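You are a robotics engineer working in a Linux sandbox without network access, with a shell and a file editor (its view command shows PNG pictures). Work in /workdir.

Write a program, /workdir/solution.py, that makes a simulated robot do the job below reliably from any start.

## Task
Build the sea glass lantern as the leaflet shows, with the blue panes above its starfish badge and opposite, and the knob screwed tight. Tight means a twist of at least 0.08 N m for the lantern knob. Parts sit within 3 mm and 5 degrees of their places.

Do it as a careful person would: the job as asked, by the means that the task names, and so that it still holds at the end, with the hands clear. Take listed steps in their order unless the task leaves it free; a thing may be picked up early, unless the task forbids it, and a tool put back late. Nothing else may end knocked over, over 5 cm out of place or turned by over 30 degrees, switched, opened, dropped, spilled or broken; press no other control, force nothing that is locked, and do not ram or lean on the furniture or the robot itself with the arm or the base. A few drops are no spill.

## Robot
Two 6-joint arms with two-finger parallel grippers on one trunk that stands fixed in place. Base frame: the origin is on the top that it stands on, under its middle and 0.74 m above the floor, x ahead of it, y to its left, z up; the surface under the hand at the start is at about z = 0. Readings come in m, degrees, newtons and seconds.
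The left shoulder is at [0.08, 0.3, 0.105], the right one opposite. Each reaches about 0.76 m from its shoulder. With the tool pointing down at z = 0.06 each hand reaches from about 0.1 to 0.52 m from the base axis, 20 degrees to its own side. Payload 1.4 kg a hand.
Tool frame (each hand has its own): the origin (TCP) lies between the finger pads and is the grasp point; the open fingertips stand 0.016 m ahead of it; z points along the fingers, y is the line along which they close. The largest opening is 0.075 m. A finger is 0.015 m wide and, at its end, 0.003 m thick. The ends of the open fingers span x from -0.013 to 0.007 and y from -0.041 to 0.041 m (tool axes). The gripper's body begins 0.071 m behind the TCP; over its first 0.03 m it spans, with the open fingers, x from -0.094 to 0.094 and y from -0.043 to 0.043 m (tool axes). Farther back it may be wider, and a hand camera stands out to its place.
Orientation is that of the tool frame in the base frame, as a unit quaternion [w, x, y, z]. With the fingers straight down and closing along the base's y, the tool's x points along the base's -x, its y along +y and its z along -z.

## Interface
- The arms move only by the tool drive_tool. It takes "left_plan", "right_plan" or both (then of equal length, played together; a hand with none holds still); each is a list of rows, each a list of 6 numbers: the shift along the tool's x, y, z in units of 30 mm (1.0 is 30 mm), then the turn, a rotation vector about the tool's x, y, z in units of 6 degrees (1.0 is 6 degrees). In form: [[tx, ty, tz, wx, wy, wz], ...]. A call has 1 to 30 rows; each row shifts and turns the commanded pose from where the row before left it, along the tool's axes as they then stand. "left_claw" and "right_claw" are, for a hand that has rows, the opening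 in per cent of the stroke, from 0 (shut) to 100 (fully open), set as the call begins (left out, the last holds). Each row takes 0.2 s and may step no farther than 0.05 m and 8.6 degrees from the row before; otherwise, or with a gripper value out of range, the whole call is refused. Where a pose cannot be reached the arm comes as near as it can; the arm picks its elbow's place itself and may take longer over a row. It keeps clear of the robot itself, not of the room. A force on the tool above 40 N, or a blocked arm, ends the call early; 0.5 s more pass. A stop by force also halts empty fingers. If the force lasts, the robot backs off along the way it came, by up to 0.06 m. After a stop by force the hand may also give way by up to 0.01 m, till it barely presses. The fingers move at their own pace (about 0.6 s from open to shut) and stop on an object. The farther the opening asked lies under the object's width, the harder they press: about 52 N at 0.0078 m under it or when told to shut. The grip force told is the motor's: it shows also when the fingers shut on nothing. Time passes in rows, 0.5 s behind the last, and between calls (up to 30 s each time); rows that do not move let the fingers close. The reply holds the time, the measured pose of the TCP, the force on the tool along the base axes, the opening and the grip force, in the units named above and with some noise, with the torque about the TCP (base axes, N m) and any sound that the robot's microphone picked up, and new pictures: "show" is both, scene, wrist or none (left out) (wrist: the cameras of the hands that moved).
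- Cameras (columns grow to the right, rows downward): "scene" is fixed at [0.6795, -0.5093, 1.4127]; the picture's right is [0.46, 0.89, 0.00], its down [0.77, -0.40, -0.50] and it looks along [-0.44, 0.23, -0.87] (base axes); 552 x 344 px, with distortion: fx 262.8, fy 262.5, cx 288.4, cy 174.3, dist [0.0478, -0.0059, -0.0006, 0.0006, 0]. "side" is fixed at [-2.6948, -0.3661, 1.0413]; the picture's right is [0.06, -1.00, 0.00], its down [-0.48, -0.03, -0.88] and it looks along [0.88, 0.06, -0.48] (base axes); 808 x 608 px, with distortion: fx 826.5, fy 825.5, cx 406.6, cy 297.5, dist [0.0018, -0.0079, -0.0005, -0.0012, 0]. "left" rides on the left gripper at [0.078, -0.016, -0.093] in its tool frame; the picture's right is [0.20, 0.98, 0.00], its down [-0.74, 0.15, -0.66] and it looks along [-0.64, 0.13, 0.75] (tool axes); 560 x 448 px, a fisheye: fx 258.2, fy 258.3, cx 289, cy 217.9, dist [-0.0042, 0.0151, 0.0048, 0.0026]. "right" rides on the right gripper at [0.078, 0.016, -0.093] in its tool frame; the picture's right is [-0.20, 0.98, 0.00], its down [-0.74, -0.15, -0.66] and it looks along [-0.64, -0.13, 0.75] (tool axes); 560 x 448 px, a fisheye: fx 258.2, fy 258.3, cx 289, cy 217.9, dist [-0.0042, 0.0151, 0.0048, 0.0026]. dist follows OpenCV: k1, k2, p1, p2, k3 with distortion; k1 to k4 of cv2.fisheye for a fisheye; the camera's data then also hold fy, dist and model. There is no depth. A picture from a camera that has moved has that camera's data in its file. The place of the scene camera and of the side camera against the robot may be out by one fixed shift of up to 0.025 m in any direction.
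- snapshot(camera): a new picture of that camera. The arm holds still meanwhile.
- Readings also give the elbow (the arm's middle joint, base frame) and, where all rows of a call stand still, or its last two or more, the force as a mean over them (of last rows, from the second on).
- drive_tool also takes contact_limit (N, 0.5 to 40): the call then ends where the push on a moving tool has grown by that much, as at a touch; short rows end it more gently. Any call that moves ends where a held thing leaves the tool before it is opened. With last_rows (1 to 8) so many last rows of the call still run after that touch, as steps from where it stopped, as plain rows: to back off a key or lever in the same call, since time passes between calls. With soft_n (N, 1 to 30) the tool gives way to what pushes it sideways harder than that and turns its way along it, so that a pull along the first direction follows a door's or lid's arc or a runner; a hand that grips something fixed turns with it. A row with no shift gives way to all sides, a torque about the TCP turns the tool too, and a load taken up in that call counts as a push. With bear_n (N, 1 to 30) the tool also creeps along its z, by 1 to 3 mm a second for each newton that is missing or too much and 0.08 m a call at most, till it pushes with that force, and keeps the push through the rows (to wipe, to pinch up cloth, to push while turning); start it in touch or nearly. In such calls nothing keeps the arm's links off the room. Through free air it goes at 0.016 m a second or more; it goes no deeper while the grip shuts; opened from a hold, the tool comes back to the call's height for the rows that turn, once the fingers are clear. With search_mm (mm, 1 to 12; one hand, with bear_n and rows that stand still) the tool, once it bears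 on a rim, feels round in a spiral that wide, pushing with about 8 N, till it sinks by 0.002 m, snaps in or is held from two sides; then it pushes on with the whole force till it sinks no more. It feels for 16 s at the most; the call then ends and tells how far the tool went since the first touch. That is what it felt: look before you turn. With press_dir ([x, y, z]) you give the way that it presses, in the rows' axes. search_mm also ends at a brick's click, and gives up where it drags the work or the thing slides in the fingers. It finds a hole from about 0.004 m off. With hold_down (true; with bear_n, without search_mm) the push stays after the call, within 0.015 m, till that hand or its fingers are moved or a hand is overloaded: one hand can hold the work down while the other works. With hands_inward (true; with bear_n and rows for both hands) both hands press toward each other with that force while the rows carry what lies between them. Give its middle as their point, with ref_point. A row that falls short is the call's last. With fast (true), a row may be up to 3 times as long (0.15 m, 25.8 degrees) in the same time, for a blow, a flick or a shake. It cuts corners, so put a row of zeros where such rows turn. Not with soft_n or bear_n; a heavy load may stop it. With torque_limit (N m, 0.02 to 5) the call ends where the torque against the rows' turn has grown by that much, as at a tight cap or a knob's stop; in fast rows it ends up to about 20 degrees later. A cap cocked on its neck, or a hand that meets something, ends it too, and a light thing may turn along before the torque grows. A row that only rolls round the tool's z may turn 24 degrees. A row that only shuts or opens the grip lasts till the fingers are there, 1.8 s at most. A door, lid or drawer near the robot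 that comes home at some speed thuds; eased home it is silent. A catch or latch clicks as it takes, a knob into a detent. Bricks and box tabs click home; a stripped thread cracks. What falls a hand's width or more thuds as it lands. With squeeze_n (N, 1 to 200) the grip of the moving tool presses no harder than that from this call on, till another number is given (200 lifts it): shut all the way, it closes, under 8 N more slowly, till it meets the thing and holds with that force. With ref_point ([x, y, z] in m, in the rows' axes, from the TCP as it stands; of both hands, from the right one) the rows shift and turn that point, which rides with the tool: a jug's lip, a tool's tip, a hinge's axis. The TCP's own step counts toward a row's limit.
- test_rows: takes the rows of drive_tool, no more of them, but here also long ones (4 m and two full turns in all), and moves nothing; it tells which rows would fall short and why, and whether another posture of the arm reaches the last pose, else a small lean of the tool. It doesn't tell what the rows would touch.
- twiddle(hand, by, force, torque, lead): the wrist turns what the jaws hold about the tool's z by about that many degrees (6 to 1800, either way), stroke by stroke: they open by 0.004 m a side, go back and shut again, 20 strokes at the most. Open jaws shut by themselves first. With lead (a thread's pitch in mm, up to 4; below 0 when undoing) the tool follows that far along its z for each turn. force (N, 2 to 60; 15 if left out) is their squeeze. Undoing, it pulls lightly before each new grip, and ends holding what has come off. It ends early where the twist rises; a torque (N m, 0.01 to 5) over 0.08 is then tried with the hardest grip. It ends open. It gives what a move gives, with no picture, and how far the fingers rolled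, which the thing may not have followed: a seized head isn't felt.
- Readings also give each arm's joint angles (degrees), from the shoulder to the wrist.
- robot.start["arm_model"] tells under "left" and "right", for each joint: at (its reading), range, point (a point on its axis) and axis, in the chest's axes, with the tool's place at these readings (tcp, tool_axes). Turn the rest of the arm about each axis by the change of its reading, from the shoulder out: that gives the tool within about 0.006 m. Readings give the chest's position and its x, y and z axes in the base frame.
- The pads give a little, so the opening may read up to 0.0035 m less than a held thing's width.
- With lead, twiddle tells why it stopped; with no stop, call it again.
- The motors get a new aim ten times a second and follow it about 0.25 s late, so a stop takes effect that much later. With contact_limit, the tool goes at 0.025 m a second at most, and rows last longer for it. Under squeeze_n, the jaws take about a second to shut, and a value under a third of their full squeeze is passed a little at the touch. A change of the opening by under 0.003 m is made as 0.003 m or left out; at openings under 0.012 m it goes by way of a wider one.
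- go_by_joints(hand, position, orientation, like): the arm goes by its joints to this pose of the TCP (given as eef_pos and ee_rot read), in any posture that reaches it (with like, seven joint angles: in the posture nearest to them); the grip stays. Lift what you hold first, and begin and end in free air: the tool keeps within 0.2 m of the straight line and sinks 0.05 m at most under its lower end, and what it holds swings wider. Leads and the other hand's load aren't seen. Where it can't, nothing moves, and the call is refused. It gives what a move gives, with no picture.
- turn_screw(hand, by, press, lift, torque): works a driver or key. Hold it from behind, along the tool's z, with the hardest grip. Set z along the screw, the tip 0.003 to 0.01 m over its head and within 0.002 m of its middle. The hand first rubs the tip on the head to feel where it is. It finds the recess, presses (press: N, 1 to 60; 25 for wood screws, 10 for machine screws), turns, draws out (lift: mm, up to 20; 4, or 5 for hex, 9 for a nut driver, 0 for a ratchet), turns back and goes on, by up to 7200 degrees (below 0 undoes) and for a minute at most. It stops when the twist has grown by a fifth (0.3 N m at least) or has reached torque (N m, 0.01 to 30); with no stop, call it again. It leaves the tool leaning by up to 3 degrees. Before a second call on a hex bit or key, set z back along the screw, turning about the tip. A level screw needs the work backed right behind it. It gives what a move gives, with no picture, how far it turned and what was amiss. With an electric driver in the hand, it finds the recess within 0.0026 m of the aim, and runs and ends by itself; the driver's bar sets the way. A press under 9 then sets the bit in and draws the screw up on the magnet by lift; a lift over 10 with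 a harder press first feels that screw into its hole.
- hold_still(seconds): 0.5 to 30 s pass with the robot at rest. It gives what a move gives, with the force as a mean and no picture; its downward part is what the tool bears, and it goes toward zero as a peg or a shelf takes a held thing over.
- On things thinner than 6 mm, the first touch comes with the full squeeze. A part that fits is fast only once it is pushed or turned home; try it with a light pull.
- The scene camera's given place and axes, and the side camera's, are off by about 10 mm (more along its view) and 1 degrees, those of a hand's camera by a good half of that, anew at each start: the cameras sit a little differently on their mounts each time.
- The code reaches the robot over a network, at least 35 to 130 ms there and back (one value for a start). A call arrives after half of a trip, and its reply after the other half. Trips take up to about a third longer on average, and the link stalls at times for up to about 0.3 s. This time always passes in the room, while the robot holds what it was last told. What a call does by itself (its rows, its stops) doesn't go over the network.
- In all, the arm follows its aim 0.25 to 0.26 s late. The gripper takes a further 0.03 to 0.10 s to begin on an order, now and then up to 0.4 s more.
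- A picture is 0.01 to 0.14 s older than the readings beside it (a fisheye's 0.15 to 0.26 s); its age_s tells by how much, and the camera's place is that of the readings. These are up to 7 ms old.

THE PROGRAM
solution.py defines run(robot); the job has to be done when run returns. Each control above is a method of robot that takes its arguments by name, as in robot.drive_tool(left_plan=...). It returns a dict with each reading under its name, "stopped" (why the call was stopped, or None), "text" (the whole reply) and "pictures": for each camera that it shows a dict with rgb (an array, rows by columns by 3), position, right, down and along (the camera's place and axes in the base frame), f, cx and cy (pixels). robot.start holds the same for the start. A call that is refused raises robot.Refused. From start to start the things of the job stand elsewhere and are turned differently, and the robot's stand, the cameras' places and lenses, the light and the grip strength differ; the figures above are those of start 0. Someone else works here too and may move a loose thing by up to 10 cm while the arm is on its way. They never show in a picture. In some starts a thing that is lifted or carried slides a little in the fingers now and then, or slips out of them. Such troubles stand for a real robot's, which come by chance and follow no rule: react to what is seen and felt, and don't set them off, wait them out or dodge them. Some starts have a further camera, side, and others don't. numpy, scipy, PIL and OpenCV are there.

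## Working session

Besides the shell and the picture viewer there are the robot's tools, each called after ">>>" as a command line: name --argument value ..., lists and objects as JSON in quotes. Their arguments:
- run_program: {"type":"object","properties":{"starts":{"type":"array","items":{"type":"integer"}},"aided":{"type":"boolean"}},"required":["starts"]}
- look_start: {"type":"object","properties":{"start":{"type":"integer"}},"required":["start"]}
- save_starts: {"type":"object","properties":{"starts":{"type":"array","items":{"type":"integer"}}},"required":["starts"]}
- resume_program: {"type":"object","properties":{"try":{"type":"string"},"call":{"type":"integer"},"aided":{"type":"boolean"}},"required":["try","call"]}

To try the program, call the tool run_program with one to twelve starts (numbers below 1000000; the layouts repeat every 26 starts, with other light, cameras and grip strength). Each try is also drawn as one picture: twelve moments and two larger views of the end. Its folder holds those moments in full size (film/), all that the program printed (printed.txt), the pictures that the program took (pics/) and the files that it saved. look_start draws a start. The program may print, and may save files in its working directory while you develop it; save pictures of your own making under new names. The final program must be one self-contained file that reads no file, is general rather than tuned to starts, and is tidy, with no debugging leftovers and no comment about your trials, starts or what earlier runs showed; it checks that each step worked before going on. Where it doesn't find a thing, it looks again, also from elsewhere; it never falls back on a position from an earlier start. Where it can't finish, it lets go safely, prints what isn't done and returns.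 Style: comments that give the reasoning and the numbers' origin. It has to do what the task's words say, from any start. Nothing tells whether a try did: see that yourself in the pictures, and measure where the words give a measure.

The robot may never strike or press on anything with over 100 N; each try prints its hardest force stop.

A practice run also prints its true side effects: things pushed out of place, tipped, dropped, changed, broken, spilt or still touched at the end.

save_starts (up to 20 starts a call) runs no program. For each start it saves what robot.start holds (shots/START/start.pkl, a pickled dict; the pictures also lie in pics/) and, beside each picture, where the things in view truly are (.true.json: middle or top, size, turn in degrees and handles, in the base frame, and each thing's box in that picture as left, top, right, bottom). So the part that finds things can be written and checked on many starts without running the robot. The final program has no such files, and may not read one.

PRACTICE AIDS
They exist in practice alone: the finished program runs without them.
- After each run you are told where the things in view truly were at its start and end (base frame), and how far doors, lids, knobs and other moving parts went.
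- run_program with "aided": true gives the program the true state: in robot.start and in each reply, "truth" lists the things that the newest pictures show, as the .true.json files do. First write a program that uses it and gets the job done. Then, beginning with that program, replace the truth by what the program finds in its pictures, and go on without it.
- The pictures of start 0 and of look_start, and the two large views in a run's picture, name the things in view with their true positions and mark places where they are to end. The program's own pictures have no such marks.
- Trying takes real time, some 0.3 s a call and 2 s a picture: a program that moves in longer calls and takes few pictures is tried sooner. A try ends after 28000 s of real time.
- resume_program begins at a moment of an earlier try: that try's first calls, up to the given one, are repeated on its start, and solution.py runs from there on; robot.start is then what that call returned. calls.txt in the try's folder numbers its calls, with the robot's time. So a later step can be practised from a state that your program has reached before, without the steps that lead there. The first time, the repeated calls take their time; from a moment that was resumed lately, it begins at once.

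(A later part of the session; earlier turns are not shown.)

>>> run_program --starts '[208,209,211,212,218,219,224,226,227,228,230,233]' --aided false

```text
start 208: the program ran to its end; ended at 1043 s after 444 calls; force stops 0; side effects: none; picture: runs/032_start208/film.png
truly, at the start (base frame, m): lantern post middle [0.587, -0.454, 0.069], turned -45.0 degrees; lantern post middle [0.626, -0.414, 0.069], turned -45.0 degrees; lantern post middle [0.666, -0.375, 0.069], turned -45.0 degrees; lantern post middle [0.706, -0.335, 0.069], turned -45.0 degrees; blue mosaic pane middle [0.253, 0.117, 0.055], turned -45.0 degrees; green mosaic pane middle [0.134, -0.001, 0.055], turned -45.0 degrees; green mosaic pane middle [0.214, 0.078, 0.055], turned -45.0 degrees; blue mosaic pane middle [0.174, 0.038, 0.055], turned -45.0 degrees; brass candle holder middle [0.209, -0.063, 0.019], turned -45.0 degrees; battery candle middle [0.26, -0.115, 0.037], turned -45.0 degrees; lantern top frame middle [0.319, -0.004, 0.013], turned -45.0 degrees; lantern roof middle [0.576, -0.265, 0.039], turned -45.0 degrees; lantern knob middle [0.415, -0.378, 0.014], turned -37.0 degrees; lantern base middle [0.398, -0.175, 0.019], turned -45.0 degrees; lantern post board middle [0.578, -0.327, 0.012], turned -45.0 degrees; lantern pane board middle [0.246, 0.006, 0.011], turned -45.0 degrees
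truly, at the end (base frame, m): lantern post middle [0.33, -0.174, 0.075], turned 46.0 degrees; lantern post middle [0.398, -0.242, 0.075], turned 45.0 degrees; lantern post middle [0.398, -0.107, 0.075], turned 45.0 degrees; lantern post middle [0.466, -0.175, 0.075], turned 45.0 degrees; blue mosaic pane middle [0.364, -0.208, 0.079], turned 134.0 degrees; green mosaic pane middle [0.432, -0.209, 0.079], turned -136.0 degrees; green mosaic pane middle [0.365, -0.14, 0.079], turned -136.0 degrees; blue mosaic pane middle [0.433, -0.141, 0.079], turned 134.0 degrees; brass candle holder middle [0.398, -0.174, 0.043], turned -37.0 degrees; battery candle middle [0.397, -0.173, 0.065], turned -137.0 degrees; lantern top frame middle [0.398, -0.175, 0.132], turned -46.0 degrees; lantern roof middle [0.398, -0.175, 0.159], turned -47.0 degrees; lantern knob middle [0.398, -0.174, 0.197], turned 22.0 degrees; lantern base middle [0.398, -0.175, 0.019], turned -45.0 degrees; lantern pane board middle [0.246, 0.006, 0.011], turned -45.0 degrees; lantern post board middle [0.579, -0.327, 0.012], turned -45.0 degrees

start 209: the program ran to its end; ended at 1126 s after 479 calls; force stops 0; side effects: none; picture: runs/032_start209/film.png
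truly, at the start (base frame, m): lantern post middle [0.587, -0.454, 0.069], turned -45.0 degrees; lantern post middle [0.626, -0.414, 0.069], turned -45.0 degrees; lantern post middle [0.666, -0.375, 0.069], turned -45.0 degrees; lantern post middle [0.706, -0.335, 0.069], turned -45.0 degrees; blue mosaic pane middle [0.255, 0.122, 0.055], turned -44.0 degrees; green mosaic pane middle [0.138, 0.001, 0.055], turned -44.0 degrees; green mosaic pane middle [0.216, 0.081, 0.055], turned -44.0 degrees; blue mosaic pane middle [0.177, 0.041, 0.055], turned -44.0 degrees; brass candle holder middle [0.213, -0.059, 0.019], turned -44.0 degrees; battery candle middle [0.265, -0.11, 0.037], turned -44.0 degrees; lantern top frame middle [0.322, 0.002, 0.013], turned -44.0 degrees; lantern roof middle [0.576, -0.265, 0.039], turned -45.0 degrees; lantern knob middle [0.5, -0.325, 0.024], turned -1.0 degrees; lantern base middle [0.398, -0.175, 0.019], turned -45.0 degrees; lantern post board middle [0.578, -0.327, 0.012], turned -45.0 degrees; lantern pane board middle [0.249, 0.01, 0.011], turned -44.0 degrees
truly, at the end (base frame, m): lantern post middle [0.33, -0.174, 0.075], turned 45.0 degrees; lantern post middle [0.398, -0.243, 0.075], turned 45.0 degrees; lantern post middle [0.398, -0.107, 0.075], turned 45.0 degrees; lantern post middle [0.466, -0.175, 0.075], turned 45.0 degrees; blue mosaic pane middle [0.364, -0.208, 0.079], turned 134.0 degrees; green mosaic pane middle [0.432, -0.209, 0.079], turned -136.0 degrees; green mosaic pane middle [0.365, -0.14, 0.079], turned -136.0 degrees; blue mosaic pane middle [0.433, -0.141, 0.079], turned 134.0 degrees; brass candle holder middle [0.399, -0.175, 0.043], turned -43.0 degrees; battery candle middle [0.399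, -0.176, 0.065], turned 39.0 degrees; lantern top frame middle [0.398, -0.175, 0.132], turned -46.0 degrees; lantern roof middle [0.398, -0.175, 0.159], turned -47.0 degrees; lantern knob middle [0.398, -0.175, 0.197], turned 4.0 degrees; lantern base middle [0.398, -0.175, 0.019], turned -45.0 degrees; lantern pane board middle [0.251, 0.01, 0.011], turned -45.0 degrees; lantern leaflet middle [0.555, 0.06, 0.133], turned -45.0 degrees

start 211: the program ran to its end; ended at 1182 s after 502 calls; force stops 0; side effects: none; picture: runs/032_start211/film.png
truly, at the start (base frame, m): lantern post middle [0.587, -0.454, 0.069], turned -45.0 degrees; lantern post middle [0.626, -0.414, 0.069], turned -45.0 degrees; lantern post middle [0.666, -0.375, 0.069], turned -45.0 degrees; lantern post middle [0.706, -0.335, 0.069], turned -45.0 degrees; blue mosaic pane middle [0.253, 0.117, 0.055], turned -45.0 degrees; green mosaic pane middle [0.134, -0.001, 0.055], turned -45.0 degrees; green mosaic pane middle [0.214, 0.078, 0.055], turned -45.0 degrees; blue mosaic pane middle [0.174, 0.038, 0.055], turned -45.0 degrees; brass candle holder middle [0.209, -0.063, 0.019], turned -45.0 degrees; battery candle middle [0.207, -0.188, 0.019], turned 141.0 degrees; lantern top frame middle [0.319, -0.004, 0.013], turned -45.0 degrees; lantern roof middle [0.538, -0.315, 0.039], turned 133.0 degrees; lantern knob middle [0.399, -0.407, 0.016], turned -62.0 degrees; lantern base middle [0.398, -0.175, 0.019], turned -45.0 degrees; lantern post board middle [0.578, -0.327, 0.012], turned -45.0 degrees; lantern pane board middle [0.246, 0.006, 0.011], turned -45.0 degrees
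truly, at the end (base frame, m): lantern post middle [0.33, -0.174, 0.075], turned 45.0 degrees; lantern post middle [0.398, -0.242, 0.075], turned 45.0 degrees; lantern post middle [0.398, -0.107, 0.075], turned 45.0 degrees; lantern post middle [0.466, -0.175, 0.075], turned 45.0 degrees; blue mosaic pane middle [0.364, -0.208, 0.079], turned 134.0 degrees; green mosaic pane middle [0.432, -0.209, 0.079], turned -136.0 degrees; green mosaic pane middle [0.365, -0.14, 0.079], turned -136.0 degrees; blue mosaic pane middle [0.433, -0.141, 0.079], turned 134.0 degrees; brass candle holder middle [0.398, -0.174, 0.043], turned -87.0 degrees; battery candle middle [0.398, -0.174, 0.065], turned -142.0 degrees; lantern top frame middle [0.398, -0.175, 0.132], turned -46.0 degrees; lantern roof middle [0.398, -0.175, 0.159], turned 133.0 degrees; lantern knob middle [0.398, -0.175, 0.197], turned -52.0 degrees; lantern base middle [0.398, -0.175, 0.019], turned -45.0 degrees; lantern pane board middle [0.245, 0.005, 0.011], turned -45.0 degrees; lantern post board middle [0.579, -0.327, 0.012], turned -45.0 degrees

start 212: the program ran to its end; ended at 1132 s after 504 calls; force stops 0; side effects: none; picture: runs/032_start212/film.png
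truly, at the start (base frame, m): lantern post middle [0.587, -0.525, 0.069], turned -45.0 degrees; lantern post middle [0.626, -0.485, 0.069], turned -45.0 degrees; lantern post middle [0.666, -0.445, 0.069], turned -45.0 degrees; lantern post middle [0.706, -0.406, 0.069], turned -45.0 degrees; blue mosaic pane middle [0.253, 0.047, 0.055], turned -45.0 degrees; green mosaic pane middle [0.134, -0.072, 0.055], turned -45.0 degrees; green mosaic pane middle [0.214, 0.007, 0.055], turned -45.0 degrees; blue mosaic pane middle [0.174, -0.033, 0.055], turned -45.0 degrees; brass candle holder middle [0.082, -0.084, 0.017], turned -134.0 degrees; battery candle middle [0.247, -0.208, 0.037], turned 53.0 degrees; lantern top frame middle [0.319, -0.074, 0.013], turned -45.0 degrees; lantern roof middle [0.576, -0.336, 0.039], turned -45.0 degrees; lantern knob middle [0.455, -0.383, 0.024], turned -170.0 degrees; lantern pane board middle [0.246, -0.065, 0.011], turned -45.0 degrees; lantern leaflet middle [0.567, -0.03, 0.133], turned -46.0 degrees; lantern base middle [0.398, -0.245, 0.019], turned -45.0 degrees
truly, at the end (base frame, m): lantern post middle [0.33, -0.245, 0.075], turned 45.0 degrees; lantern post middle [0.398, -0.313, 0.075], turned -45.0 degrees; lantern post middle [0.398, -0.177, 0.075], turned 45.0 degrees; lantern post middle [0.466, -0.245, 0.075], turned 45.0 degrees; blue mosaic pane middle [0.364, -0.279, 0.079], turned 134.0 degrees; green mosaic pane middle [0.432, -0.28, 0.079], turned -136.0 degrees; green mosaic pane middle [0.365, -0.211, 0.079], turned -136.0 degrees; blue mosaic pane middle [0.433, -0.212, 0.079], turned 134.0 degrees; brass candle holder middle [0.398, -0.245, 0.043], turned 29.0 degrees; battery candle middle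 [0.399, -0.245, 0.065], turned -28.0 degrees; lantern top frame middle [0.398, -0.245, 0.132], turned -46.0 degrees; lantern roof middle [0.398, -0.245, 0.159], turned -47.0 degrees; lantern knob middle [0.398, -0.245, 0.197], turned 166.0 degrees; lantern base middle [0.398, -0.245, 0.019], turned -45.0 degrees; lantern pane board middle [0.246, -0.065, 0.011], turned -45.0 degrees; nautilus plaque middle [0.37, -0.274, -0.147], turned -45.0 degrees

start 218: the program ran to its end; ended at 1460 s after 596 calls; force stops 0; side effects: none; picture: runs/032_start218/film.png
truly, at the start (base frame, m): lantern post middle [0.587, -0.454, 0.069], turned -45.0 degrees; lantern post middle [0.626, -0.414, 0.069], turned -45.0 degrees; lantern post middle [0.666, -0.375, 0.069], turned -45.0 degrees; lantern post middle [0.706, -0.335, 0.069], turned -45.0 degrees; blue mosaic pane middle [0.253, 0.117, 0.055], turned -45.0 degrees; green mosaic pane middle [0.134, -0.001, 0.055], turned -45.0 degrees; green mosaic pane middle [0.214, 0.078, 0.055], turned -45.0 degrees; blue mosaic pane middle [0.174, 0.038, 0.055], turned -45.0 degrees; brass candle holder middle [0.209, -0.063, 0.019], turned -45.0 degrees; battery candle middle [0.26, -0.115, 0.037], turned -45.0 degrees; lantern top frame middle [0.303, -0.006, 0.013], turned 132.0 degrees; lantern roof middle [0.576, -0.265, 0.039], turned -45.0 degrees; lantern knob middle [0.407, -0.398, 0.016], turned -76.0 degrees; lantern base middle [0.398, -0.175, 0.019], turned -45.0 degrees; lantern post board middle [0.578, -0.327, 0.012], turned -45.0 degrees; lantern pane board middle [0.246, 0.006, 0.011], turned -45.0 degrees
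truly, at the end (base frame, m): lantern post middle [0.33, -0.174, 0.075], turned 45.0 degrees; lantern post middle [0.398, -0.242, 0.075], turned 45.0 degrees; lantern post middle [0.398, -0.107, 0.075], turned 45.0 degrees; lantern post middle [0.466, -0.175, 0.075], turned 45.0 degrees; blue mosaic pane middle [0.364, -0.208, 0.079], turned 134.0 degrees; green mosaic pane middle [0.432, -0.209, 0.079], turned -136.0 degrees; green mosaic pane middle [0.365, -0.14, 0.079], turned -136.0 degrees; blue mosaic pane middle [0.433, -0.141, 0.079], turned 134.0 degrees; lantern top frame middle [0.398, -0.174, 0.132], turned 134.0 degrees; lantern roof middle [0.398, -0.174, 0.159], turned -47.0 degrees; lantern knob middle [0.399, -0.174, 0.197], turned 138.0 degrees; lantern base middle [0.398, -0.175, 0.019], turned -45.0 degrees; lantern pane board middle [0.246, 0.005, 0.011], turned -45.0 degrees; lantern post board middle [0.579, -0.327, 0.012], turned -45.0 degrees; lantern leaflet middle [0.568, 0.042, 0.133], turned -48.0 degrees

start 219: the program ran to its end; ended at 1087 s after 455 calls; force stops 0; side effects: none; picture: runs/032_start219/film.png
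truly, at the start (base frame, m): lantern post middle [0.587, -0.454, 0.069], turned -45.0 degrees; lantern post middle [0.626, -0.414, 0.069], turned -45.0 degrees; lantern post middle [0.666, -0.375, 0.069], turned -45.0 degrees; lantern post middle [0.706, -0.335, 0.069], turned -45.0 degrees; blue mosaic pane middle [0.253, 0.117, 0.055], turned -45.0 degrees; green mosaic pane middle [0.134, -0.001, 0.055], turned -45.0 degrees; green mosaic pane middle [0.214, 0.078, 0.055], turned -45.0 degrees; blue mosaic pane middle [0.174, 0.038, 0.055], turned -45.0 degrees; brass candle holder middle [0.209, -0.063, 0.019], turned -45.0 degrees; battery candle middle [0.21, -0.151, 0.033], turned 115.0 degrees; lantern top frame middle [0.32, -0.032, 0.013], turned -131.0 degrees; lantern roof middle [0.576, -0.265, 0.039], turned -45.0 degrees; lantern knob middle [0.451, -0.363, 0.024], turned -39.0 degrees; lantern base middle [0.398, -0.175, 0.019], turned -45.0 degrees; lantern post board middle [0.578, -0.327, 0.012], turned -45.0 degrees; lantern pane board middle [0.246, 0.006, 0.011], turned -45.0 degrees
truly, at the end (base frame, m): lantern post middle [0.33, -0.175, 0.075], turned 46.0 degrees; lantern post middle [0.398, -0.243, 0.075], turned 45.0 degrees; lantern post middle [0.398, -0.107, 0.075], turned 45.0 degrees; lantern post middle [0.466, -0.175, 0.075], turned 45.0 degrees; blue mosaic pane middle [0.364, -0.208, 0.079], turned 134.0 degrees; green mosaic pane middle [0.432, -0.209, 0.079], turned -136.0 degrees; green mosaic pane middle [0.365, -0.14, 0.079], turned -136.0 degrees; blue mosaic pane middle [0.433, -0.141, 0.079], turned 134.0 degrees; brass candle holder middle [0.397, -0.175, 0.043], turned -23.0 degrees; battery candle middle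 [0.397, -0.175, 0.065], turned 174.0 degrees; lantern top frame middle [0.398, -0.175, 0.132], turned -136.0 degrees; lantern roof middle [0.398, -0.175, 0.159], turned -47.0 degrees; lantern knob middle [0.398, -0.175, 0.197], turned -4.0 degrees; lantern base middle [0.398, -0.175, 0.019], turned -45.0 degrees; lantern pane board middle [0.246, 0.006, 0.011], turned -45.0 degrees; lantern post board middle [0.579, -0.327, 0.012], turned -45.0 degrees

start 224: the program ran to its end; ended at 1154 s after 485 calls; force stops 0; side effects: none; picture: runs/032_start224/film.png
truly, at the start (base frame, m): lantern post middle [0.587, -0.454, 0.069], turned -45.0 degrees; lantern post middle [0.626, -0.414, 0.069], turned -45.0 degrees; lantern post middle [0.666, -0.375, 0.069], turned -45.0 degrees; lantern post middle [0.706, -0.335, 0.069], turned -45.0 degrees; blue mosaic pane middle [0.253, 0.117, 0.055], turned -45.0 degrees; green mosaic pane middle [0.134, -0.001, 0.055], turned -45.0 degrees; green mosaic pane middle [0.214, 0.078, 0.055], turned -45.0 degrees; blue mosaic pane middle [0.174, 0.038, 0.055], turned -45.0 degrees; brass candle holder middle [0.209, -0.063, 0.019], turned -45.0 degrees; battery candle middle [0.237, -0.211, 0.019], turned -39.0 degrees; lantern top frame middle [0.319, -0.004, 0.013], turned -45.0 degrees; lantern roof middle [0.576, -0.265, 0.039], turned -45.0 degrees; lantern knob middle [0.496, -0.381, 0.024], turned -83.0 degrees; lantern base middle [0.398, -0.175, 0.019], turned -45.0 degrees; lantern post board middle [0.578, -0.327, 0.012], turned -45.0 degrees; nautilus plaque middle [0.37, -0.203, -0.147], turned -45.0 degrees
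truly, at the end (base frame, m): lantern post middle [0.33, -0.175, 0.075], turned 45.0 degrees; lantern post middle [0.398, -0.243, 0.075], turned 45.0 degrees; lantern post middle [0.398, -0.107, 0.075], turned 45.0 degrees; lantern post middle [0.466, -0.175, 0.075], turned 45.0 degrees; blue mosaic pane middle [0.364, -0.208, 0.079], turned 134.0 degrees; green mosaic pane middle [0.432, -0.209, 0.079], turned -136.0 degrees; green mosaic pane middle [0.365, -0.14, 0.079], turned -136.0 degrees; blue mosaic pane middle [0.433, -0.141, 0.079], turned 134.0 degrees; brass candle holder middle [0.398, -0.174, 0.043], turned -47.0 degrees; battery candle middle [0.398, -0.174, 0.065], turned 50.0 degrees; lantern top frame middle [0.398, -0.175, 0.132], turned -46.0 degrees; lantern roof middle [0.398, -0.175, 0.159], turned -47.0 degrees; lantern knob middle [0.398, -0.175, 0.197], turned -56.0 degrees; lantern base middle [0.398, -0.175, 0.019], turned -45.0 degrees; lantern pane board middle [0.246, 0.006, 0.011], turned -45.0 degrees; lantern leaflet middle [0.554, 0.042, 0.133], turned -44.0 degrees

start 226: the program ran to its end; ended at 1015 s after 433 calls; force stops 0; side effects: none; picture: runs/032_start226/film.png
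truly, at the start (base frame, m): lantern post middle [0.587, -0.454, 0.069], turned -45.0 degrees; lantern post middle [0.626, -0.414, 0.069], turned -45.0 degrees; lantern post middle [0.666, -0.375, 0.069], turned -45.0 degrees; lantern post middle [0.706, -0.335, 0.069], turned -45.0 degrees; blue mosaic pane middle [0.253, 0.117, 0.055], turned -45.0 degrees; green mosaic pane middle [0.134, -0.001, 0.055], turned -45.0 degrees; green mosaic pane middle [0.214, 0.078, 0.055], turned -45.0 degrees; blue mosaic pane middle [0.174, 0.038, 0.055], turned -45.0 degrees; brass candle holder middle [0.175, -0.097, 0.019], turned 68.0 degrees; battery candle middle [0.26, -0.115, 0.037], turned -45.0 degrees; lantern top frame middle [0.319, -0.004, 0.013], turned -45.0 degrees; lantern roof middle [0.576, -0.265, 0.039], turned -45.0 degrees; lantern knob middle [0.431, -0.334, 0.024], turned -22.0 degrees; lantern base middle [0.398, -0.175, 0.019], turned -45.0 degrees; lantern post board middle [0.578, -0.327, 0.012], turned -45.0 degrees; lantern pane board middle [0.246, 0.006, 0.011], turned -45.0 degrees
truly, at the end (base frame, m): lantern post middle [0.33, -0.174, 0.075], turned 45.0 degrees; lantern post middle [0.398, -0.242, 0.075], turned 45.0 degrees; lantern post middle [0.398, -0.107, 0.075], turned 45.0 degrees; lantern post middle [0.466, -0.175, 0.075], turned 45.0 degrees; blue mosaic pane middle [0.364, -0.208, 0.079], turned 135.0 degrees; green mosaic pane middle [0.432, -0.209, 0.079], turned -136.0 degrees; green mosaic pane middle [0.365, -0.14, 0.079], turned -136.0 degrees; blue mosaic pane middle [0.433, -0.141, 0.079], turned 135.0 degrees; brass candle holder middle [0.398, -0.174, 0.043], turned -9.0 degrees; lantern top frame middle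 [0.398, -0.175, 0.132], turned -46.0 degrees; lantern roof middle [0.398, -0.175, 0.159], turned -47.0 degrees; lantern knob middle [0.398, -0.175, 0.197], turned -5.0 degrees; lantern base middle [0.398, -0.175, 0.019], turned -45.0 degrees; lantern pane board middle [0.246, 0.006, 0.011], turned -45.0 degrees; lantern post board middle [0.579, -0.326, 0.012], turned -45.0 degrees; lantern leaflet middle [0.619, -0.005, 0.133], turned -46.0 degrees

start 227: the program ran to its end; ended at 1224 s after 519 calls; force stops 0; side effects: none; picture: runs/032_start227/film.png
truly, at the start (base frame, m): lantern post middle [0.587, -0.454, 0.069], turned -45.0 degrees; lantern post middle [0.626, -0.414, 0.069], turned -45.0 degrees; lantern post middle [0.666, -0.375, 0.069], turned -45.0 degrees; lantern post middle [0.706, -0.335, 0.069], turned -45.0 degrees; blue mosaic pane middle [0.253, 0.117, 0.055], turned -45.0 degrees; green mosaic pane middle [0.134, -0.001, 0.055], turned -45.0 degrees; green mosaic pane middle [0.214, 0.078, 0.055], turned -45.0 degrees; blue mosaic pane middle [0.174, 0.038, 0.055], turned -45.0 degrees; brass candle holder middle [0.261, -0.094, 0.019], turned -131.0 degrees; battery candle middle [0.185, -0.172, 0.019], turned -43.0 degrees; lantern top frame middle [0.329, 0.013, 0.013], turned 133.0 degrees; lantern roof middle [0.516, -0.307, 0.039], turned 136.0 degrees; lantern knob middle [0.394, -0.408, 0.016], turned -12.0 degrees; lantern base middle [0.398, -0.175, 0.019], turned -45.0 degrees; lantern post board middle [0.578, -0.327, 0.012], turned -45.0 degrees; lantern pane board middle [0.246, 0.006, 0.011], turned -45.0 degrees
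truly, at the end (base frame, m): lantern post middle [0.33, -0.175, 0.075], turned 46.0 degrees; lantern post middle [0.398, -0.243, 0.075], turned 45.0 degrees; lantern post middle [0.398, -0.107, 0.075], turned 45.0 degrees; lantern post middle [0.466, -0.175, 0.075], turned 45.0 degrees; blue mosaic pane middle [0.364, -0.208, 0.079], turned 134.0 degrees; green mosaic pane middle [0.432, -0.209, 0.079], turned -136.0 degrees; green mosaic pane middle [0.365, -0.14, 0.079], turned -136.0 degrees; blue mosaic pane middle [0.432, -0.141, 0.079], turned 134.0 degrees; brass candle holder middle [0.398, -0.175, 0.043], turned -149.0 degrees; battery candle middle [0.398, -0.175, 0.065], turned 34.0 degrees; lantern top frame middle [0.398, -0.175, 0.132], turned -46.0 degrees; lantern roof middle [0.398, -0.175, 0.159], turned 133.0 degrees; lantern knob middle [0.398, -0.175, 0.197], turned 165.0 degrees; lantern base middle [0.398, -0.175, 0.019], turned -45.0 degrees; lantern pane board middle [0.246, 0.006, 0.011], turned -45.0 degrees; lantern leaflet middle [0.65, -0.028, 0.133], turned -46.0 degrees

start 228: the program ran to its end; ended at 1197 s after 535 calls; force stops 0; side effects: none; picture: runs/032_start228/film.png
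truly, at the start (base frame, m): lantern post middle [0.604, -0.468, 0.069], turned -44.0 degrees; lantern post middle [0.642, -0.427, 0.069], turned -44.0 degrees; lantern post middle [0.681, -0.387, 0.069], turned -44.0 degrees; lantern post middle [0.72, -0.346, 0.069], turned -44.0 degrees; blue mosaic pane middle [0.253, 0.117, 0.055], turned -45.0 degrees; green mosaic pane middle [0.134, -0.001, 0.055], turned -45.0 degrees; green mosaic pane middle [0.214, 0.078, 0.055], turned -45.0 degrees; blue mosaic pane middle [0.174, 0.038, 0.055], turned -45.0 degrees; brass candle holder middle [0.209, -0.063, 0.019], turned -45.0 degrees; battery candle middle [0.272, -0.108, 0.037], turned 58.0 degrees; lantern top frame middle [0.319, -0.004, 0.013], turned -45.0 degrees; lantern roof middle [0.583, -0.268, 0.039], turned 71.0 degrees; lantern knob middle [0.494, -0.406, 0.024], turned -14.0 degrees; lantern pane board middle [0.246, 0.006, 0.011], turned -45.0 degrees; lantern leaflet middle [0.605, 0.002, 0.133], turned -46.0 degrees
truly, at the end (base frame, m): lantern post middle [0.33, -0.175, 0.075], turned 45.0 degrees; lantern post middle [0.398, -0.242, 0.075], turned 45.0 degrees; lantern post middle [0.398, -0.107, 0.075], turned 45.0 degrees; lantern post middle [0.466, -0.175, 0.075], turned 45.0 degrees; blue mosaic pane middle [0.364, -0.208, 0.079], turned 134.0 degrees; green mosaic pane middle [0.432, -0.209, 0.079], turned -136.0 degrees; green mosaic pane middle [0.365, -0.14, 0.079], turned -136.0 degrees; blue mosaic pane middle [0.433, -0.141, 0.079], turned 134.0 degrees; brass candle holder middle [0.397, -0.174, 0.043], turned -62.0 degrees; battery candle middle [0.397, -0.174, 0.065], turned 39.0 degrees; lantern top frame middle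 [0.398, -0.175, 0.132], turned -46.0 degrees; lantern roof middle [0.398, -0.175, 0.159], turned 43.0 degrees; lantern knob middle [0.398, -0.175, 0.197], turned -70.0 degrees; lantern base middle [0.398, -0.175, 0.019], turned -45.0 degrees; lantern pane board middle [0.246, 0.006, 0.011], turned -45.0 degrees; lantern post board middle [0.593, -0.341, 0.012], turned -44.0 degrees

start 230: the program ran to its end; ended at 1085 s after 455 calls; force stops 0; side effects: none; picture: runs/032_start230/film.png
truly, at the start (base frame, m): lantern post middle [0.588, -0.528, 0.069], turned -43.0 degrees; lantern post middle [0.626, -0.487, 0.069], turned -43.0 degrees; lantern post middle [0.665, -0.447, 0.069], turned -43.0 degrees; lantern post middle [0.703, -0.406, 0.069], turned -43.0 degrees; blue mosaic pane middle [0.253, 0.047, 0.055], turned -45.0 degrees; green mosaic pane middle [0.134, -0.072, 0.055], turned -45.0 degrees; green mosaic pane middle [0.214, 0.007, 0.055], turned -45.0 degrees; blue mosaic pane middle [0.174, -0.033, 0.055], turned -45.0 degrees; brass candle holder middle [0.209, -0.134, 0.019], turned -45.0 degrees; battery candle middle [0.095, -0.108, 0.033], turned -92.0 degrees; lantern top frame middle [0.319, -0.074, 0.013], turned -45.0 degrees; lantern roof middle [0.572, -0.34, 0.039], turned -43.0 degrees; lantern knob middle [0.466, -0.416, 0.024], turned 66.0 degrees; lantern pane board middle [0.246, -0.065, 0.011], turned -45.0 degrees; lantern base middle [0.398, -0.245, 0.019], turned -45.0 degrees; blue glass chamber middle [0.462, -0.429, -0.144], turned -20.0 degrees
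truly, at the end (base frame, m): lantern post middle [0.33, -0.245, 0.075], turned 45.0 degrees; lantern post middle [0.398, -0.313, 0.075], turned -45.0 degrees; lantern post middle [0.398, -0.177, 0.075], turned 45.0 degrees; lantern post middle [0.466, -0.245, 0.075], turned 45.0 degrees; blue mosaic pane middle [0.364, -0.279, 0.079], turned 134.0 degrees; green mosaic pane middle [0.432, -0.28, 0.079], turned -136.0 degrees; green mosaic pane middle [0.365, -0.211, 0.079], turned -136.0 degrees; blue mosaic pane middle [0.433, -0.212, 0.079], turned 134.0 degrees; brass candle holder middle [0.397, -0.245, 0.043], turned -57.0 degrees; battery candle middle [0.397, -0.245, 0.065], turned 54.0 degrees; lantern top frame middle [0.398, -0.245, 0.132], turned -46.0 degrees; lantern roof middle [0.398, -0.245, 0.159], turned -47.0 degrees; lantern knob middle [0.398, -0.245, 0.197], turned 95.0 degrees; lantern base middle [0.398, -0.245, 0.019], turned -45.0 degrees; lantern pane board middle [0.246, -0.065, 0.011], turned -45.0 degrees; lantern post board middle [0.576, -0.401, 0.012], turned -43.0 degrees

start 233: the program ran to its end; ended at 1159 s after 494 calls; force stops 0; side effects: none; picture: runs/032_start233/film.png
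truly, at the start (base frame, m): lantern post middle [0.587, -0.454, 0.069], turned -45.0 degrees; lantern post middle [0.626, -0.414, 0.069], turned -45.0 degrees; lantern post middle [0.666, -0.375, 0.069], turned -45.0 degrees; lantern post middle [0.706, -0.335, 0.069], turned -45.0 degrees; blue mosaic pane middle [0.253, 0.117, 0.055], turned -45.0 degrees; green mosaic pane middle [0.134, -0.001, 0.055], turned -45.0 degrees; green mosaic pane middle [0.214, 0.078, 0.055], turned -45.0 degrees; blue mosaic pane middle [0.174, 0.038, 0.055], turned -45.0 degrees; battery candle middle [0.193, -0.178, 0.019], turned 139.0 degrees; lantern top frame middle [0.319, -0.004, 0.013], turned -45.0 degrees; lantern roof middle [0.611, -0.284, 0.039], turned -132.0 degrees; lantern knob middle [0.464, -0.301, 0.024], turned 22.0 degrees; lantern base middle [0.398, -0.175, 0.019], turned -45.0 degrees; lantern post board middle [0.578, -0.327, 0.012], turned -45.0 degrees; lantern pane board middle [0.246, 0.006, 0.011], turned -45.0 degrees; lantern leaflet middle [0.577, 0.043, 0.133], turned -45.0 degrees
truly, at the end (base frame, m): lantern post middle [0.33, -0.174, 0.075], turned 45.0 degrees; lantern post middle [0.398, -0.242, 0.075], turned 45.0 degrees; lantern post middle [0.398, -0.107, 0.075], turned 45.0 degrees; lantern post middle [0.466, -0.175, 0.075], turned 45.0 degrees; blue mosaic pane middle [0.364, -0.208, 0.079], turned 134.0 degrees; green mosaic pane middle [0.432, -0.209, 0.079], turned -136.0 degrees; green mosaic pane middle [0.365, -0.14, 0.079], turned -136.0 degrees; blue mosaic pane middle [0.433, -0.141, 0.079], turned 134.0 degrees; battery candle middle [0.397, -0.174, 0.065], turned -180.0 degrees; lantern top frame middle [0.398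, -0.175, 0.132], turned -46.0 degrees; lantern roof middle [0.398, -0.175, 0.159], turned -137.0 degrees; lantern knob middle [0.398, -0.175, 0.197], turned -2.0 degrees; lantern base middle [0.398, -0.175, 0.019], turned -45.0 degrees; lantern pane board middle [0.247, 0.007, 0.011], turned -46.0 degrees; lantern post board middle [0.579, -0.327, 0.012], turned -45.0 degrees; lantern leaflet middle [0.577, 0.043, 0.133], turned -45.0 degrees
```

```bash
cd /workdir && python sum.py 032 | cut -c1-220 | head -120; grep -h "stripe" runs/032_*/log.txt
```

```text
208(L0) t1043:  hol can pos pos pos pos pan pan pan pan fra roo knox2 DONE strokes 22 last 0.09/2.6 0.03/2.2 0.39/1.9 0.3/2.0
209(L1) t1126:  hol can pos pos pos pos pan panx4 pan pan fra roo kno DONE strokes 22 last 0.05/2.7 0.07/2.3 0.21/2.1 0.84/2.1
211(L3) t1182:  hol can(rest) {candle moved 17.5 tilt 91 at [0.319, -0.349, 0.019]}x2 pos pos pos pos pan pan pan pan fra roo kno(rest)(rest)x2 DONE strokes 22 last 0.03/2.2 0.09/2.0 0.21/1.8 0.37/1.8
212(L4) t1132:  holx2 can pos pos pos pos <16N#131> <21N#132>x2 pan pan pan pan fra roo knox6 DONE strokes 22 last 0.09/2.4 0.11/2.0 0.4/1.9 0.38/1.9
218(L10) t1460:  hol can posx3 pos pos pos pan pan pan pan [#230 it does not sit in its place] fra roo kno(rest) [#320 knob is not where it was] [#354 it does not sit in its place] {knob moved 446.8 tilt 145 at [0.108, -
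219(L11) t1087:  hol can pos pos pos pos pan pan pan pan fra roo [#236 roof is not where it was] {roof moved 55.5 tilt 1 at [0.608, -0.301, 0.039]} kno DONE strokes 22 last 0.09/2.6 0.09/2.4 0.27/2.1 0.23/2.1
224(L16) t1154:  hol can(rest) [#57 candle is not where it was] {candle moved 108.4 tilt 90 at [0.407, -0.462, 0.021]} pos posx2 pos pos pan pan pan pan fra roo kno DONE strokes 22 last 0.06/2.2 0.07/2.0 0.23/1.8 0.59/1.
226(L18) t1015:  hol can pos pos pos pos pan pan pan pan fra roo kno DONE strokes 22 last 0.05/2.8 0.08/2.4 0.22/2.1 0.56/2.0
227(L19) t1224:  hol can(rest)x2 pos pos pos pos pan pan pan pan fra roo kno(rest)(rest)x2 DONE strokes 22 last 0.04/2.7 0.06/2.4 0.63/2.2 0.61/2.1
228(L20) t1197:  hol can [#41 candle is not where it was] {candle moved 86.2 tilt 2 at [0.229, -0.043, 0.038]} posx2 pos pos pos pan pan pan pan [#243 it does not sit in its place] fra roo knox6 DONE strokes 22 last 0.11
230(L22) t1085:  hol can pos pos pos pos pan pan pan pan fra roo kno DONE strokes 22 last 0.1/2.6 0.04/2.3 0.21/2.0 0.39/1.9
233(L25) t1159:  hol can(rest)x2 posx2 posx3 posx2 pos pan pan pan pan fra [#259 top frame slipped out of fingers] roo kno DONE strokes 22 last 0.06/2.7 0.03/2.4 0.23/2.2 0.32/2.2
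stripe 38 flipped 2
stripe 42 flipped 3
stripe 5 flipped 29
stripe 30 flipped 4
stripe 29 flipped 6
stripe 48 flipped 1
stripe 41 flipped 3
stripe 4 flipped 23
stripe 21 flipped 4
stripe 41 flipped 5
stripe 45 flipped 4
stripe 33 flipped 4
stripe 34 flipped 6
stripe 48 flipped 3
stripe 34 flipped 2
```

```bash
cd /workdir && grep -n "=====\|TROUBLE\|refind\|choose\|take out\|GAVE\|in hand\|left\|inspected\|last look\|TRIAL" runs/032_start218/log.txt | cut -c1-200 | tail -60; cat runs/032_start218/printed.txt
```

```text
445:TRIAL [0. 0.]
466:ST left [-0.  -0.1 -0.1] [0.3 0.  0.3] sd [1.  1.  0.8]
473:ST inspected [-0.2 -0.3 -0.5] [0.1 0.2 0.2] sd [0.9 1.  0.4]
475:choose green pane cost 1.1 tilt 25 height 87 x -3 goal 1 [ 0.   -0.    1.    0.43 -0.21  0.03]
476:===== green pane
477:choose green pane cost 1.1 tilt 25 height 87 x -3 goal 1 [ 0.   -0.    1.    0.43 -0.21  0.03]
488:in hand [-0.04  0.28  0.94  0.2   0.21 -0.03] opening 0.0034
493:TRIAL [0. 0.]
518:ST left [ 0.  -0.  -0.1] [-0.   0.1  0.4] sd [1.  1.  0.8]
525:ST inspected [-0.1  0.3 -0.3] [0.3 0.2 0.4] sd [0.9 1.  0.4]
527:===== green pane
528:choose green pane cost 1.1 tilt 25 height 87 x -3 goal 1 [ 0.    0.    1.    0.36 -0.14  0.03]
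540:in hand [-0.86  0.05  0.96  0.06  0.49 -0.03] opening 0.0034
545:TRIAL [0. 0.]
578:ST left [ 0.1 -0.   0.1] [-0.   0.2  0.2] sd [1.  1.  0.8]
585:ST inspected [-1.7  4.8  4.7] [ 1.8 -0.  -0.6] sd [3.7 1.1 2.2]
586:TROUBLE it does not sit in its place
621:refind green pane moved 0.7 tilt 1 at [0.36, -0.14, 0.086]
622:choose green pane cost 0.9 tilt 25 height 87 x -3 goal 1 [ 0.    0.    1.    0.36 -0.14  0.03]
633:in hand [ 0.9   0.03 -0.2   0.03  0.36  0.07] opening 0.0034
638:TRIAL [0. 0.]
661:ST left [-0. -0. -0.] [-0.  -0.   0.2] sd [1.  1.  0.8]
668:ST inspected [ 0.1 -0.1 -0.3] [-0.1 -0.1  0.1] sd [0.9 1.  0.4]
670:===== top frame
671:choose top frame cost 4.0 tilt -20 height 21 x 2 goal 1 [ 0.    0.    1.    0.39 -0.17  0.13]
682:in hand [-0.94  0.18 -0.07  0.13  0.15 -0.23] opening 0.0229
687:TRIAL [0. 0.]
709:ST left [ 0.  -0.4  0.3] [0.1 0.2 0.4] sd [0.2 0.2 0.3]
711:===== roof
712:choose roof cost 2.1 tilt 25 height 53 x -3 goal 1 [ 0.    0.    1.    0.39 -0.17  0.13]
724:in hand [-1.15  0.25  1.13  0.18  0.1   0.2 ] opening 0.0357
729:TRIAL [0. 0.]
745:ST left [0.5 0.3 0.4] [0.  0.1 0.4] sd [0.4 0.3 0.4]
747:===== knob
769:refind knob moved 2.7 tilt 178 at [0.4, -0.397, 0.019]
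770:choose knob cost 62.4 tilt 150 height 9 x -3 goal 81 [ 0.81  0.47 -0.34  0.22 -0.08  0.03]
781:in hand [ 1.43 -0.13 -0.3  -0.4  -0.22  0.01] opening 0.0269
787:TRIAL [0. 0.]
799:ST left [-0.9  0.2 -1.7] [-0.   0.1  0.1] sd [2.2 2.8 2.9]
819:refind knob moved 12.0 tilt 90 at [0.219, -0.076, 0.023]
820:choose knob cost 4.1 tilt 65 height 22 x -5 goal 1 [ 0.   -0.    1.    0.39 -0.17  0.19]
824:TROUBLE the knob is not where it was
855:refind knob moved 2.5 tilt 72 at [0.223, -0.077, 0.023]
856:choose knob cost 3.4 tilt 50 height 25 x -5 goal 1 [ 0.   -0.    1.    0.39 -0.18  0.19]
867:in hand [10.12 -0.32  3.12 -0.88 11.81 -0.06] opening 0.0267
872:TRIAL [0. 0.]
898:ST left [0. 0. 0.] [ 0. -0. -0.] sd [0.8 0.8 0.8]
905:ST inspected [15.3 10.7  6.6] [-4.8 -0.5  0.1] sd [1.  0.8 0.5]
906:TROUBLE it does not sit in its place
1017:refind knob moved 446.8 tilt 145 at [0.108, -0.44, 0.018]
1018:choose knob cost 39.7 tilt 120 height 12 x -8 goal 7 [ 0.87  0.5  -0.03  0.32 -0.39  0.01]
1029:in hand [-1.75 -0.27 -0.05 -0.89  0.88  0.01] opening 0.027
1034:TRIAL [0. 0.]
1052:ST left [-4.2  4.2  0.2] [-1.2  2.5  0.2] sd [0.7 1.4 2. ]
1074:refind knob moved 3.7 tilt 92 at [0.33, -0.383, 0.017]
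1075:choose knob cost 6.9 tilt 65 height 22 x -5 goal 1 [ 0.   -0.    1.    0.39 -0.18  0.19]
1086:in hand [-1.56  0.26 -1.14  0.79 -0.29  0.41] opening 0.0269
1091:TRIAL [0. 0.]
1113:ST left [-0.3  0.3 -0.3] [-0.2 -0.4  0. ] sd [0.6 0.3 0.2]
1416:last look holder 0 0.00 0.7 0.3; candle 0 0.00 1.0 0.9; post 0 0.00 0.2 0.8; post 25 0.87 0.3 0.2; post 0 0.00 0.1 0.5; post 21 0.92 0.4 0.1; pane 0 0.00 0.8 0.9; pane 0 0.00 1.0 0.4; pane 0 0.00
```

View /workdir/runs/032_start218/film.png

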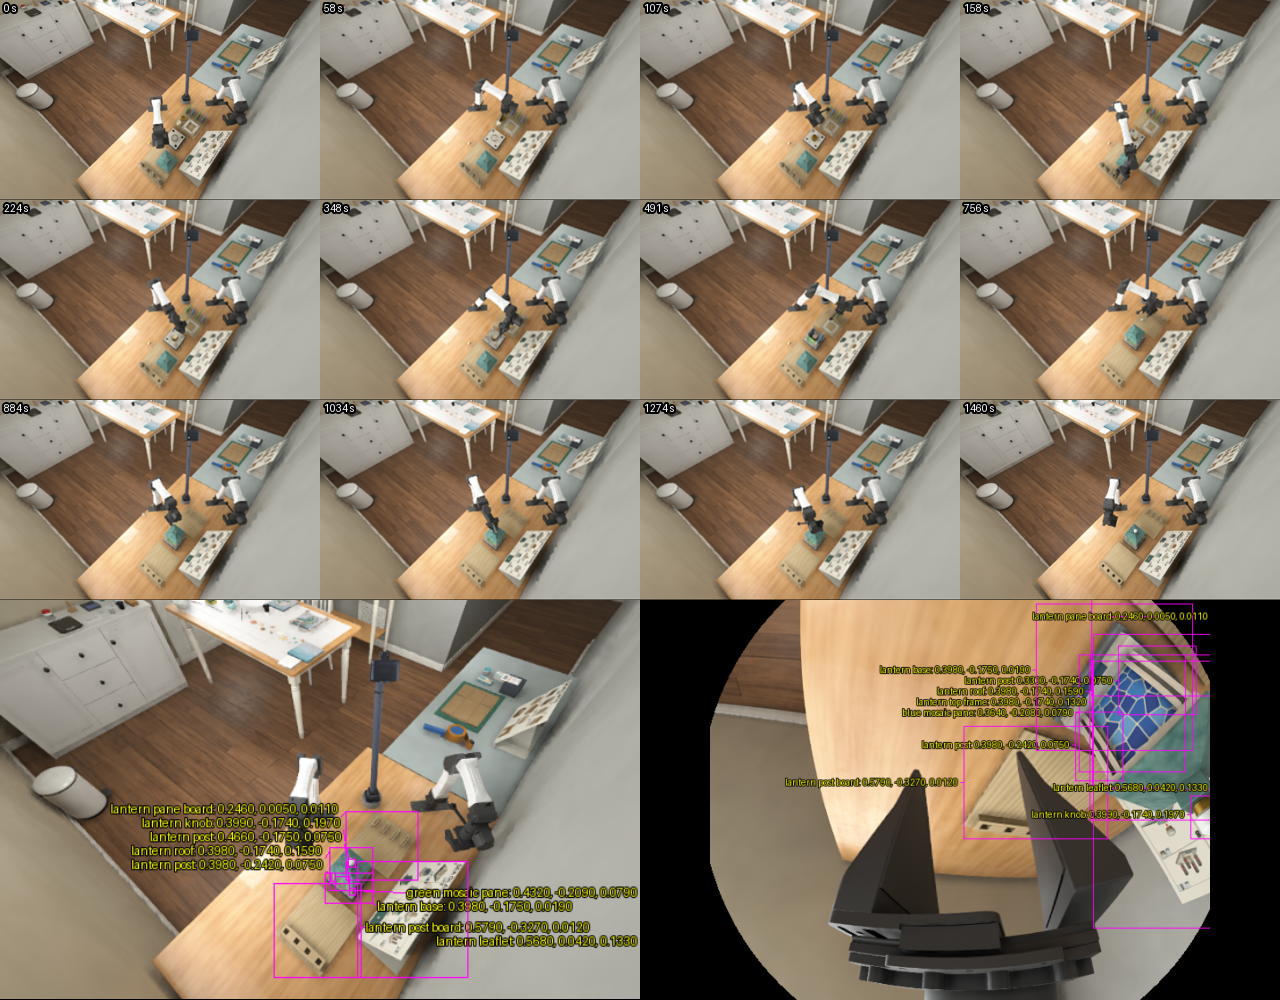

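```bash
cd /workdir && sed -n 799,906p runs/032_start218/log.txt | grep -v "seed\|tint" | cut -c1-170
```

```text
ST left [-0.9  0.2 -1.7] [-0.   0.1  0.1] sd [2.2 2.8 2.9]
  #315 t752 rows 0 sync=1 F [ 1. -0. -3.] w 53.8/0 dq [ 0.1  0.3  0.2 -0.6 -0.3 -0.4] 
  #316 t756 rows 18  F [-2. -3. -2.] w 53.8/0 dq [ 0.1 -0.1  0.2 -0.4  0.2  0.6] 
   L132  base 0.76(1.5) leafl 0.62 board 0.70(1.2) post 0.88 knob 0.74(9.9)
  #317 t757 rows 0 sync=1 F [-1. -2. -1.] w 53.8/0 dq [-0.1 -0.2  0.3 -0.4  0.2  0.5] 
  #318 t763 rows 25  F [ 0.  1. -0.] w 53.8/0 dq [-0.1  0.2  0.1 -0.4 -0.5 -0.7] 
   L133  base 0.69(1.7) leafl 0.73(1.4) board 0.84 board 0.98 post 0.90 knob 0.58
refind knob moved 12.0 tilt 90 at [0.219, -0.076, 0.023]
choose knob cost 4.1 tilt 65 height 22 x -5 goal 1 [ 0.   -0.    1.    0.39 -0.17  0.19]
  #319 t766 rows 0 sync=1 F [ 0.  1. -1.] w 53.8/0 dq [-0.1  0.2  0.1 -0.4 -0.5 -0.7] 
  #320 t773 rows 28 right_c=71.3 F [-1. -0.  1.] w 53.8/0 dq [ 0.  -0.4  0.  -0.5  0.2 -0.6] 
   L134  base 0.82(1.5) frame 1.00 board 0.56 board 0.81 post 0.87 post 0.82 knob 0.72
TROUBLE the knob is not where it was
  #321 t774 rows 2 right_c=71.7 F [-0. -0.  1.] w 53.8/0 dq [ 0.  -0.4  0.1 -0.5  0.2 -0.6] 
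  #322 t776 rows 7  F [ 1.  1. -2.] w 53.8/0 dq [ 0.   0.1  0.1 -0.3  0.5  0.4] 
  #323 t777 rows 0 sync=1 F [-1.  0. -2.] w 53.8/0 dq [ 0.   0.2  0.  -0.3  0.5  0.4] 
  #324 t783 rows 23  F [-4.  1. -3.] w 53.8/0 dq [ 0.3 -0.5  0.7 -0.8  0.6  0.9] 
   L135  base 0.79(1.1) leafl 0.71(1.0) roof 0.64 board 0.83(3.3) board 1.00 post 0.97(1.1) post 0.80 post 0.64 knob 0.83(1.9)
  #325 t784 rows 0 sync=1 F [-5.  1. -3.] w 53.8/0 dq [ 0.1 -0.3  0.3 -0.6  0.6  0.7] 
  #326 t789 rows 22  F [-2. -3. -2.] w 53.8/0 dq [ 0.  -0.3  0.3 -0.3 -0.6 -0.6] 
   L136  base 0.75(1.2) leafl 0.87 roof 0.85 frame 0.69 post 0.86 post 0.86
  #327 t790 rows 0 sync=1 F [-2. -4. -3.] w 53.8/0 dq [-0.  -0.2  0.1 -0.3 -0.6 -0.6] 
  #328 t796 rows 25  F [1. 2. 1.] w 53.8/0 dq [-0.   0.1 -0.1  0.3  0.5  0.6] 
   L137  base 0.66(1.9) leafl 0.54 board 0.72 post 0.76 knob 1.00(5.0)
  #329 t797 rows 0 sync=1 F [1. 1. 0.] w 53.8/0 dq [-0.   0.1 -0.1  0.3  0.5  0.6] 
  #330 t802 rows 25  F [2. 3. 1.] w 53.8/0 dq [-0.1  0.2  0.  -0.5 -0.5 -0.5] 
   L138  base 0.73(1.9) leafl 0.52 board 0.82 board 0.91 post 0.91 knob 0.97(1.6)
refind knob moved 2.5 tilt 72 at [0.223, -0.077, 0.023]
choose knob cost 3.4 tilt 50 height 25 x -5 goal 1 [ 0.   -0.    1.    0.39 -0.18  0.19]
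  #331 t806 rows 0 sync=1 F [1. 2. 0.] w 53.8/0 dq [-0.1  0.1  0.  -0.5 -0.6 -0.5] 
  #332 t809 rows 14 right_c=71.3 F [-3. -3. -1.] w 53.8/0 dq [ 0.  -0.3  0.4 -0.7  0.4  0.5] 
   L139  base 0.77 frame 0.62 board 0.55 board 0.79 post 0.91 post 0.85 knob 0.89
  #333 t811 rows 5  F [ 2.  2. -1.] w 53.8/0 dq [-0.1  0.3 -0.   0.4  0.2  0.4] 
   L140  base 0.77 board 0.47 board 0.84 post 0.88 post 0.84 knob 0.89(1.4)
  #334 t813 rows 6  F [ 4.  3. -0.] w 53.8/0 dq [-0.   0.3 -0.1  0.4 -0.  -0.4] 
grip miss [ 0.35 -0.84  0.74]
  #335 t817 rows 6 right_c=0 squeeze=20 F [2. 2. 1.] w 26.7/16 dq [-0.1  0.  -0.1  0.1 -0.1 -0.2] 
  #336 t819 rows 6  F [ 1.  1. -2.] w 26.7/16 dq [ 0.1 -0.   0.3 -0.4  0.2 -0.3] 
   L141  base 0.80(2.4) board 0.54(1.6) board 0.85 post 0.81 post 0.81 knob 0.81(12.8)
in hand [10.12 -0.32  3.12 -0.88 11.81 -0.06] opening 0.0267
  #337 t820 rows 0 sync=1 F [ 3.  3. -0.] w 26.7/16 dq [ 0.  -0.   0.4 -0.4  0.2 -0.3] 
  #338 t825 rows 18  F [0. 0. 1.] w 26.7/16 dq [-0.3 -0.2  0.2  0.9 -0.6 -0.7] 
   L142  leafl 0.84 roof 0.76 board 0.95 post 1.00 knob 0.76
ST arrive [-4.4 -1.3 18.4] [-0.8 -1.7 -0.7] sd [0.7 0.3 0.3]
TRIAL [0. 0.]
  #339 t827 rows 7  F [-0. -0.  0.] w 26.7/16 dq [-0.  -0.1  0.1  1.   0.2  0.4] 
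   L143  leafl 0.91 roof 0.75 board 0.93 post 1.00 knob 0.76(6.7)
ST hover [-5.9  4.7  5.5] [3.3 5.  0.7] sd [0.8 0.2 0.4]
  #340 t829 rows 7  F [-3. -1. -1.] w 26.7/16 dq [ 0.1 -0.1  0.1  0.5 -0.1 -0.1] 
ST nudge 4 [-0.9  0.6  3.1] [3.7 6.1 0.4] sd [0.8 0.4 0.7]
  #341 t831 rows 4  F [-1.  0. -2.] w 26.7/17 dq [-0.  -0.2  0.1  0.4 -0.3 -0. ] 
ST nudge 4 [-1.3  0.9  3.1] [3.9 6.3 0.6] sd [0.9 0.4 0.8]
  #342 t832 rows 5  F [-2. -1. -1.] w 26.7/16 dq [-0.  -0.1  0.   0.5 -0.2 -0. ] 
ST nudge 4 [-0.9  0.9  3. ] [4.1 6.6 0.6] sd [0.9 0.4 0.8]
  #343 t834 rows 4  F [-3. -0. -2.] w 26.7/17 dq [ 0.2 -0.1  0.1  0.3 -0.1  0. ] 
ST nudge 4 [-0.7  1.5  2.5] [4.2 6.9 0.7] sd [0.9 0.4 0.9]
  #344 t836 rows 5  F [-4. -1.  0.] w 26.7/16 dq [ 0.1 -0.1  0.1  0.3 -0.3 -0. ] 
ST nudge -0 [-0.6  0.8 -1.2] [4.6 7.6 0.7] sd [0.9 0.4 0.9]
  #345 t837 rows 2  F [-2. -1.  1.] w 26.7/16 dq [ 0.2 -0.1  0.1  0.3 -0.3  0. ] 
   L144  leafl 1.00 roof 0.79(2.7) board 0.87 post 0.93(1.9) knob 0.81(7.0)
landed 4.85626696691753
  #346 t839 rows 10  F [-7. -1. -0.] w 26.7/16 dq [ 0.2 -0.  -0.   1.7 -0.5 -0.1] 
ST nudge 6 [-4.2  2.8  0.5] [ 8.5 13.3  1.4] sd [0.7 0.4 0.8]
  #347 t840 rows 2  F [-4. -1.  0.] w 26.7/16 dq [ 0.1 -0.1  0.   1.7 -0.6 -0. ] 
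   L145  leafl 1.00 roof 0.78(5.1) board 0.75(1.2) post 0.90 knob 0.82
pulled 4.094995456688386 roof 3.529394510331574
  #348 t842 rows 6  F [-6. -1.  5.] w 26.7/16 dq [ 0.2 -0.5  0.1  0.3 -0.3  0. ] 
  #349 t844 rows 2 right_c=71.3 F [-1.  0.  2.] w 53.8/0 dq [ 0.1 -0.3  0.1  0.3 -0.3  0. ] 
  #350 t846 rows 7  F [ 1. -1. -2.] w 53.8/0 dq [-0.4 -0.   0.5 -1.1 -0.8 -0.8] 
   L146  leafl 0.78 roof 0.77(1.5) frame 0.80(1.4) board 0.98(1.1) post 0.85(1.2) post 0.77(2.6) knob 0.20
ST left [0. 0. 0.] [ 0. -0. -0.] sd [0.8 0.8 0.8]
  #351 t847 rows 0 sync=1 F [ 2. -1. -0.] w 53.8/0 dq [-0.2 -0.1  0.5 -1.  -0.8 -0.8] 
  #352 t849 rows 9  F [-2. -0. -3.] w 53.8/0 dq [ 0.1 -0.5  0.7 -0.7  0.4  0.6] 
   L147  base 1.00(2.5) leafl 0.96 roof 0.78 board 1.00(1.2) board 0.99 post 1.00 knob 0.75(19.6)
  #353 t850 rows 0 sync=1 F [-3. -1. -5.] w 53.8/0 dq [ 0.1 -0.2  0.1 -0.4  0.3  0.6] 
  #354 t853 rows 10  F [1. 0. 1.] w 53.8/0 dq [ 0.  -0.   0.   0.3  0.7  0.7] 
   L148  leafl 0.83 roof 0.83 board 0.80 board 1.00 knob 0.57(3.5)
ST inspected [15.3 10.7  6.6] [-4.8 -0.5  0.1] sd [1.  0.8 0.5]
TROUBLE it does not sit in its place
```

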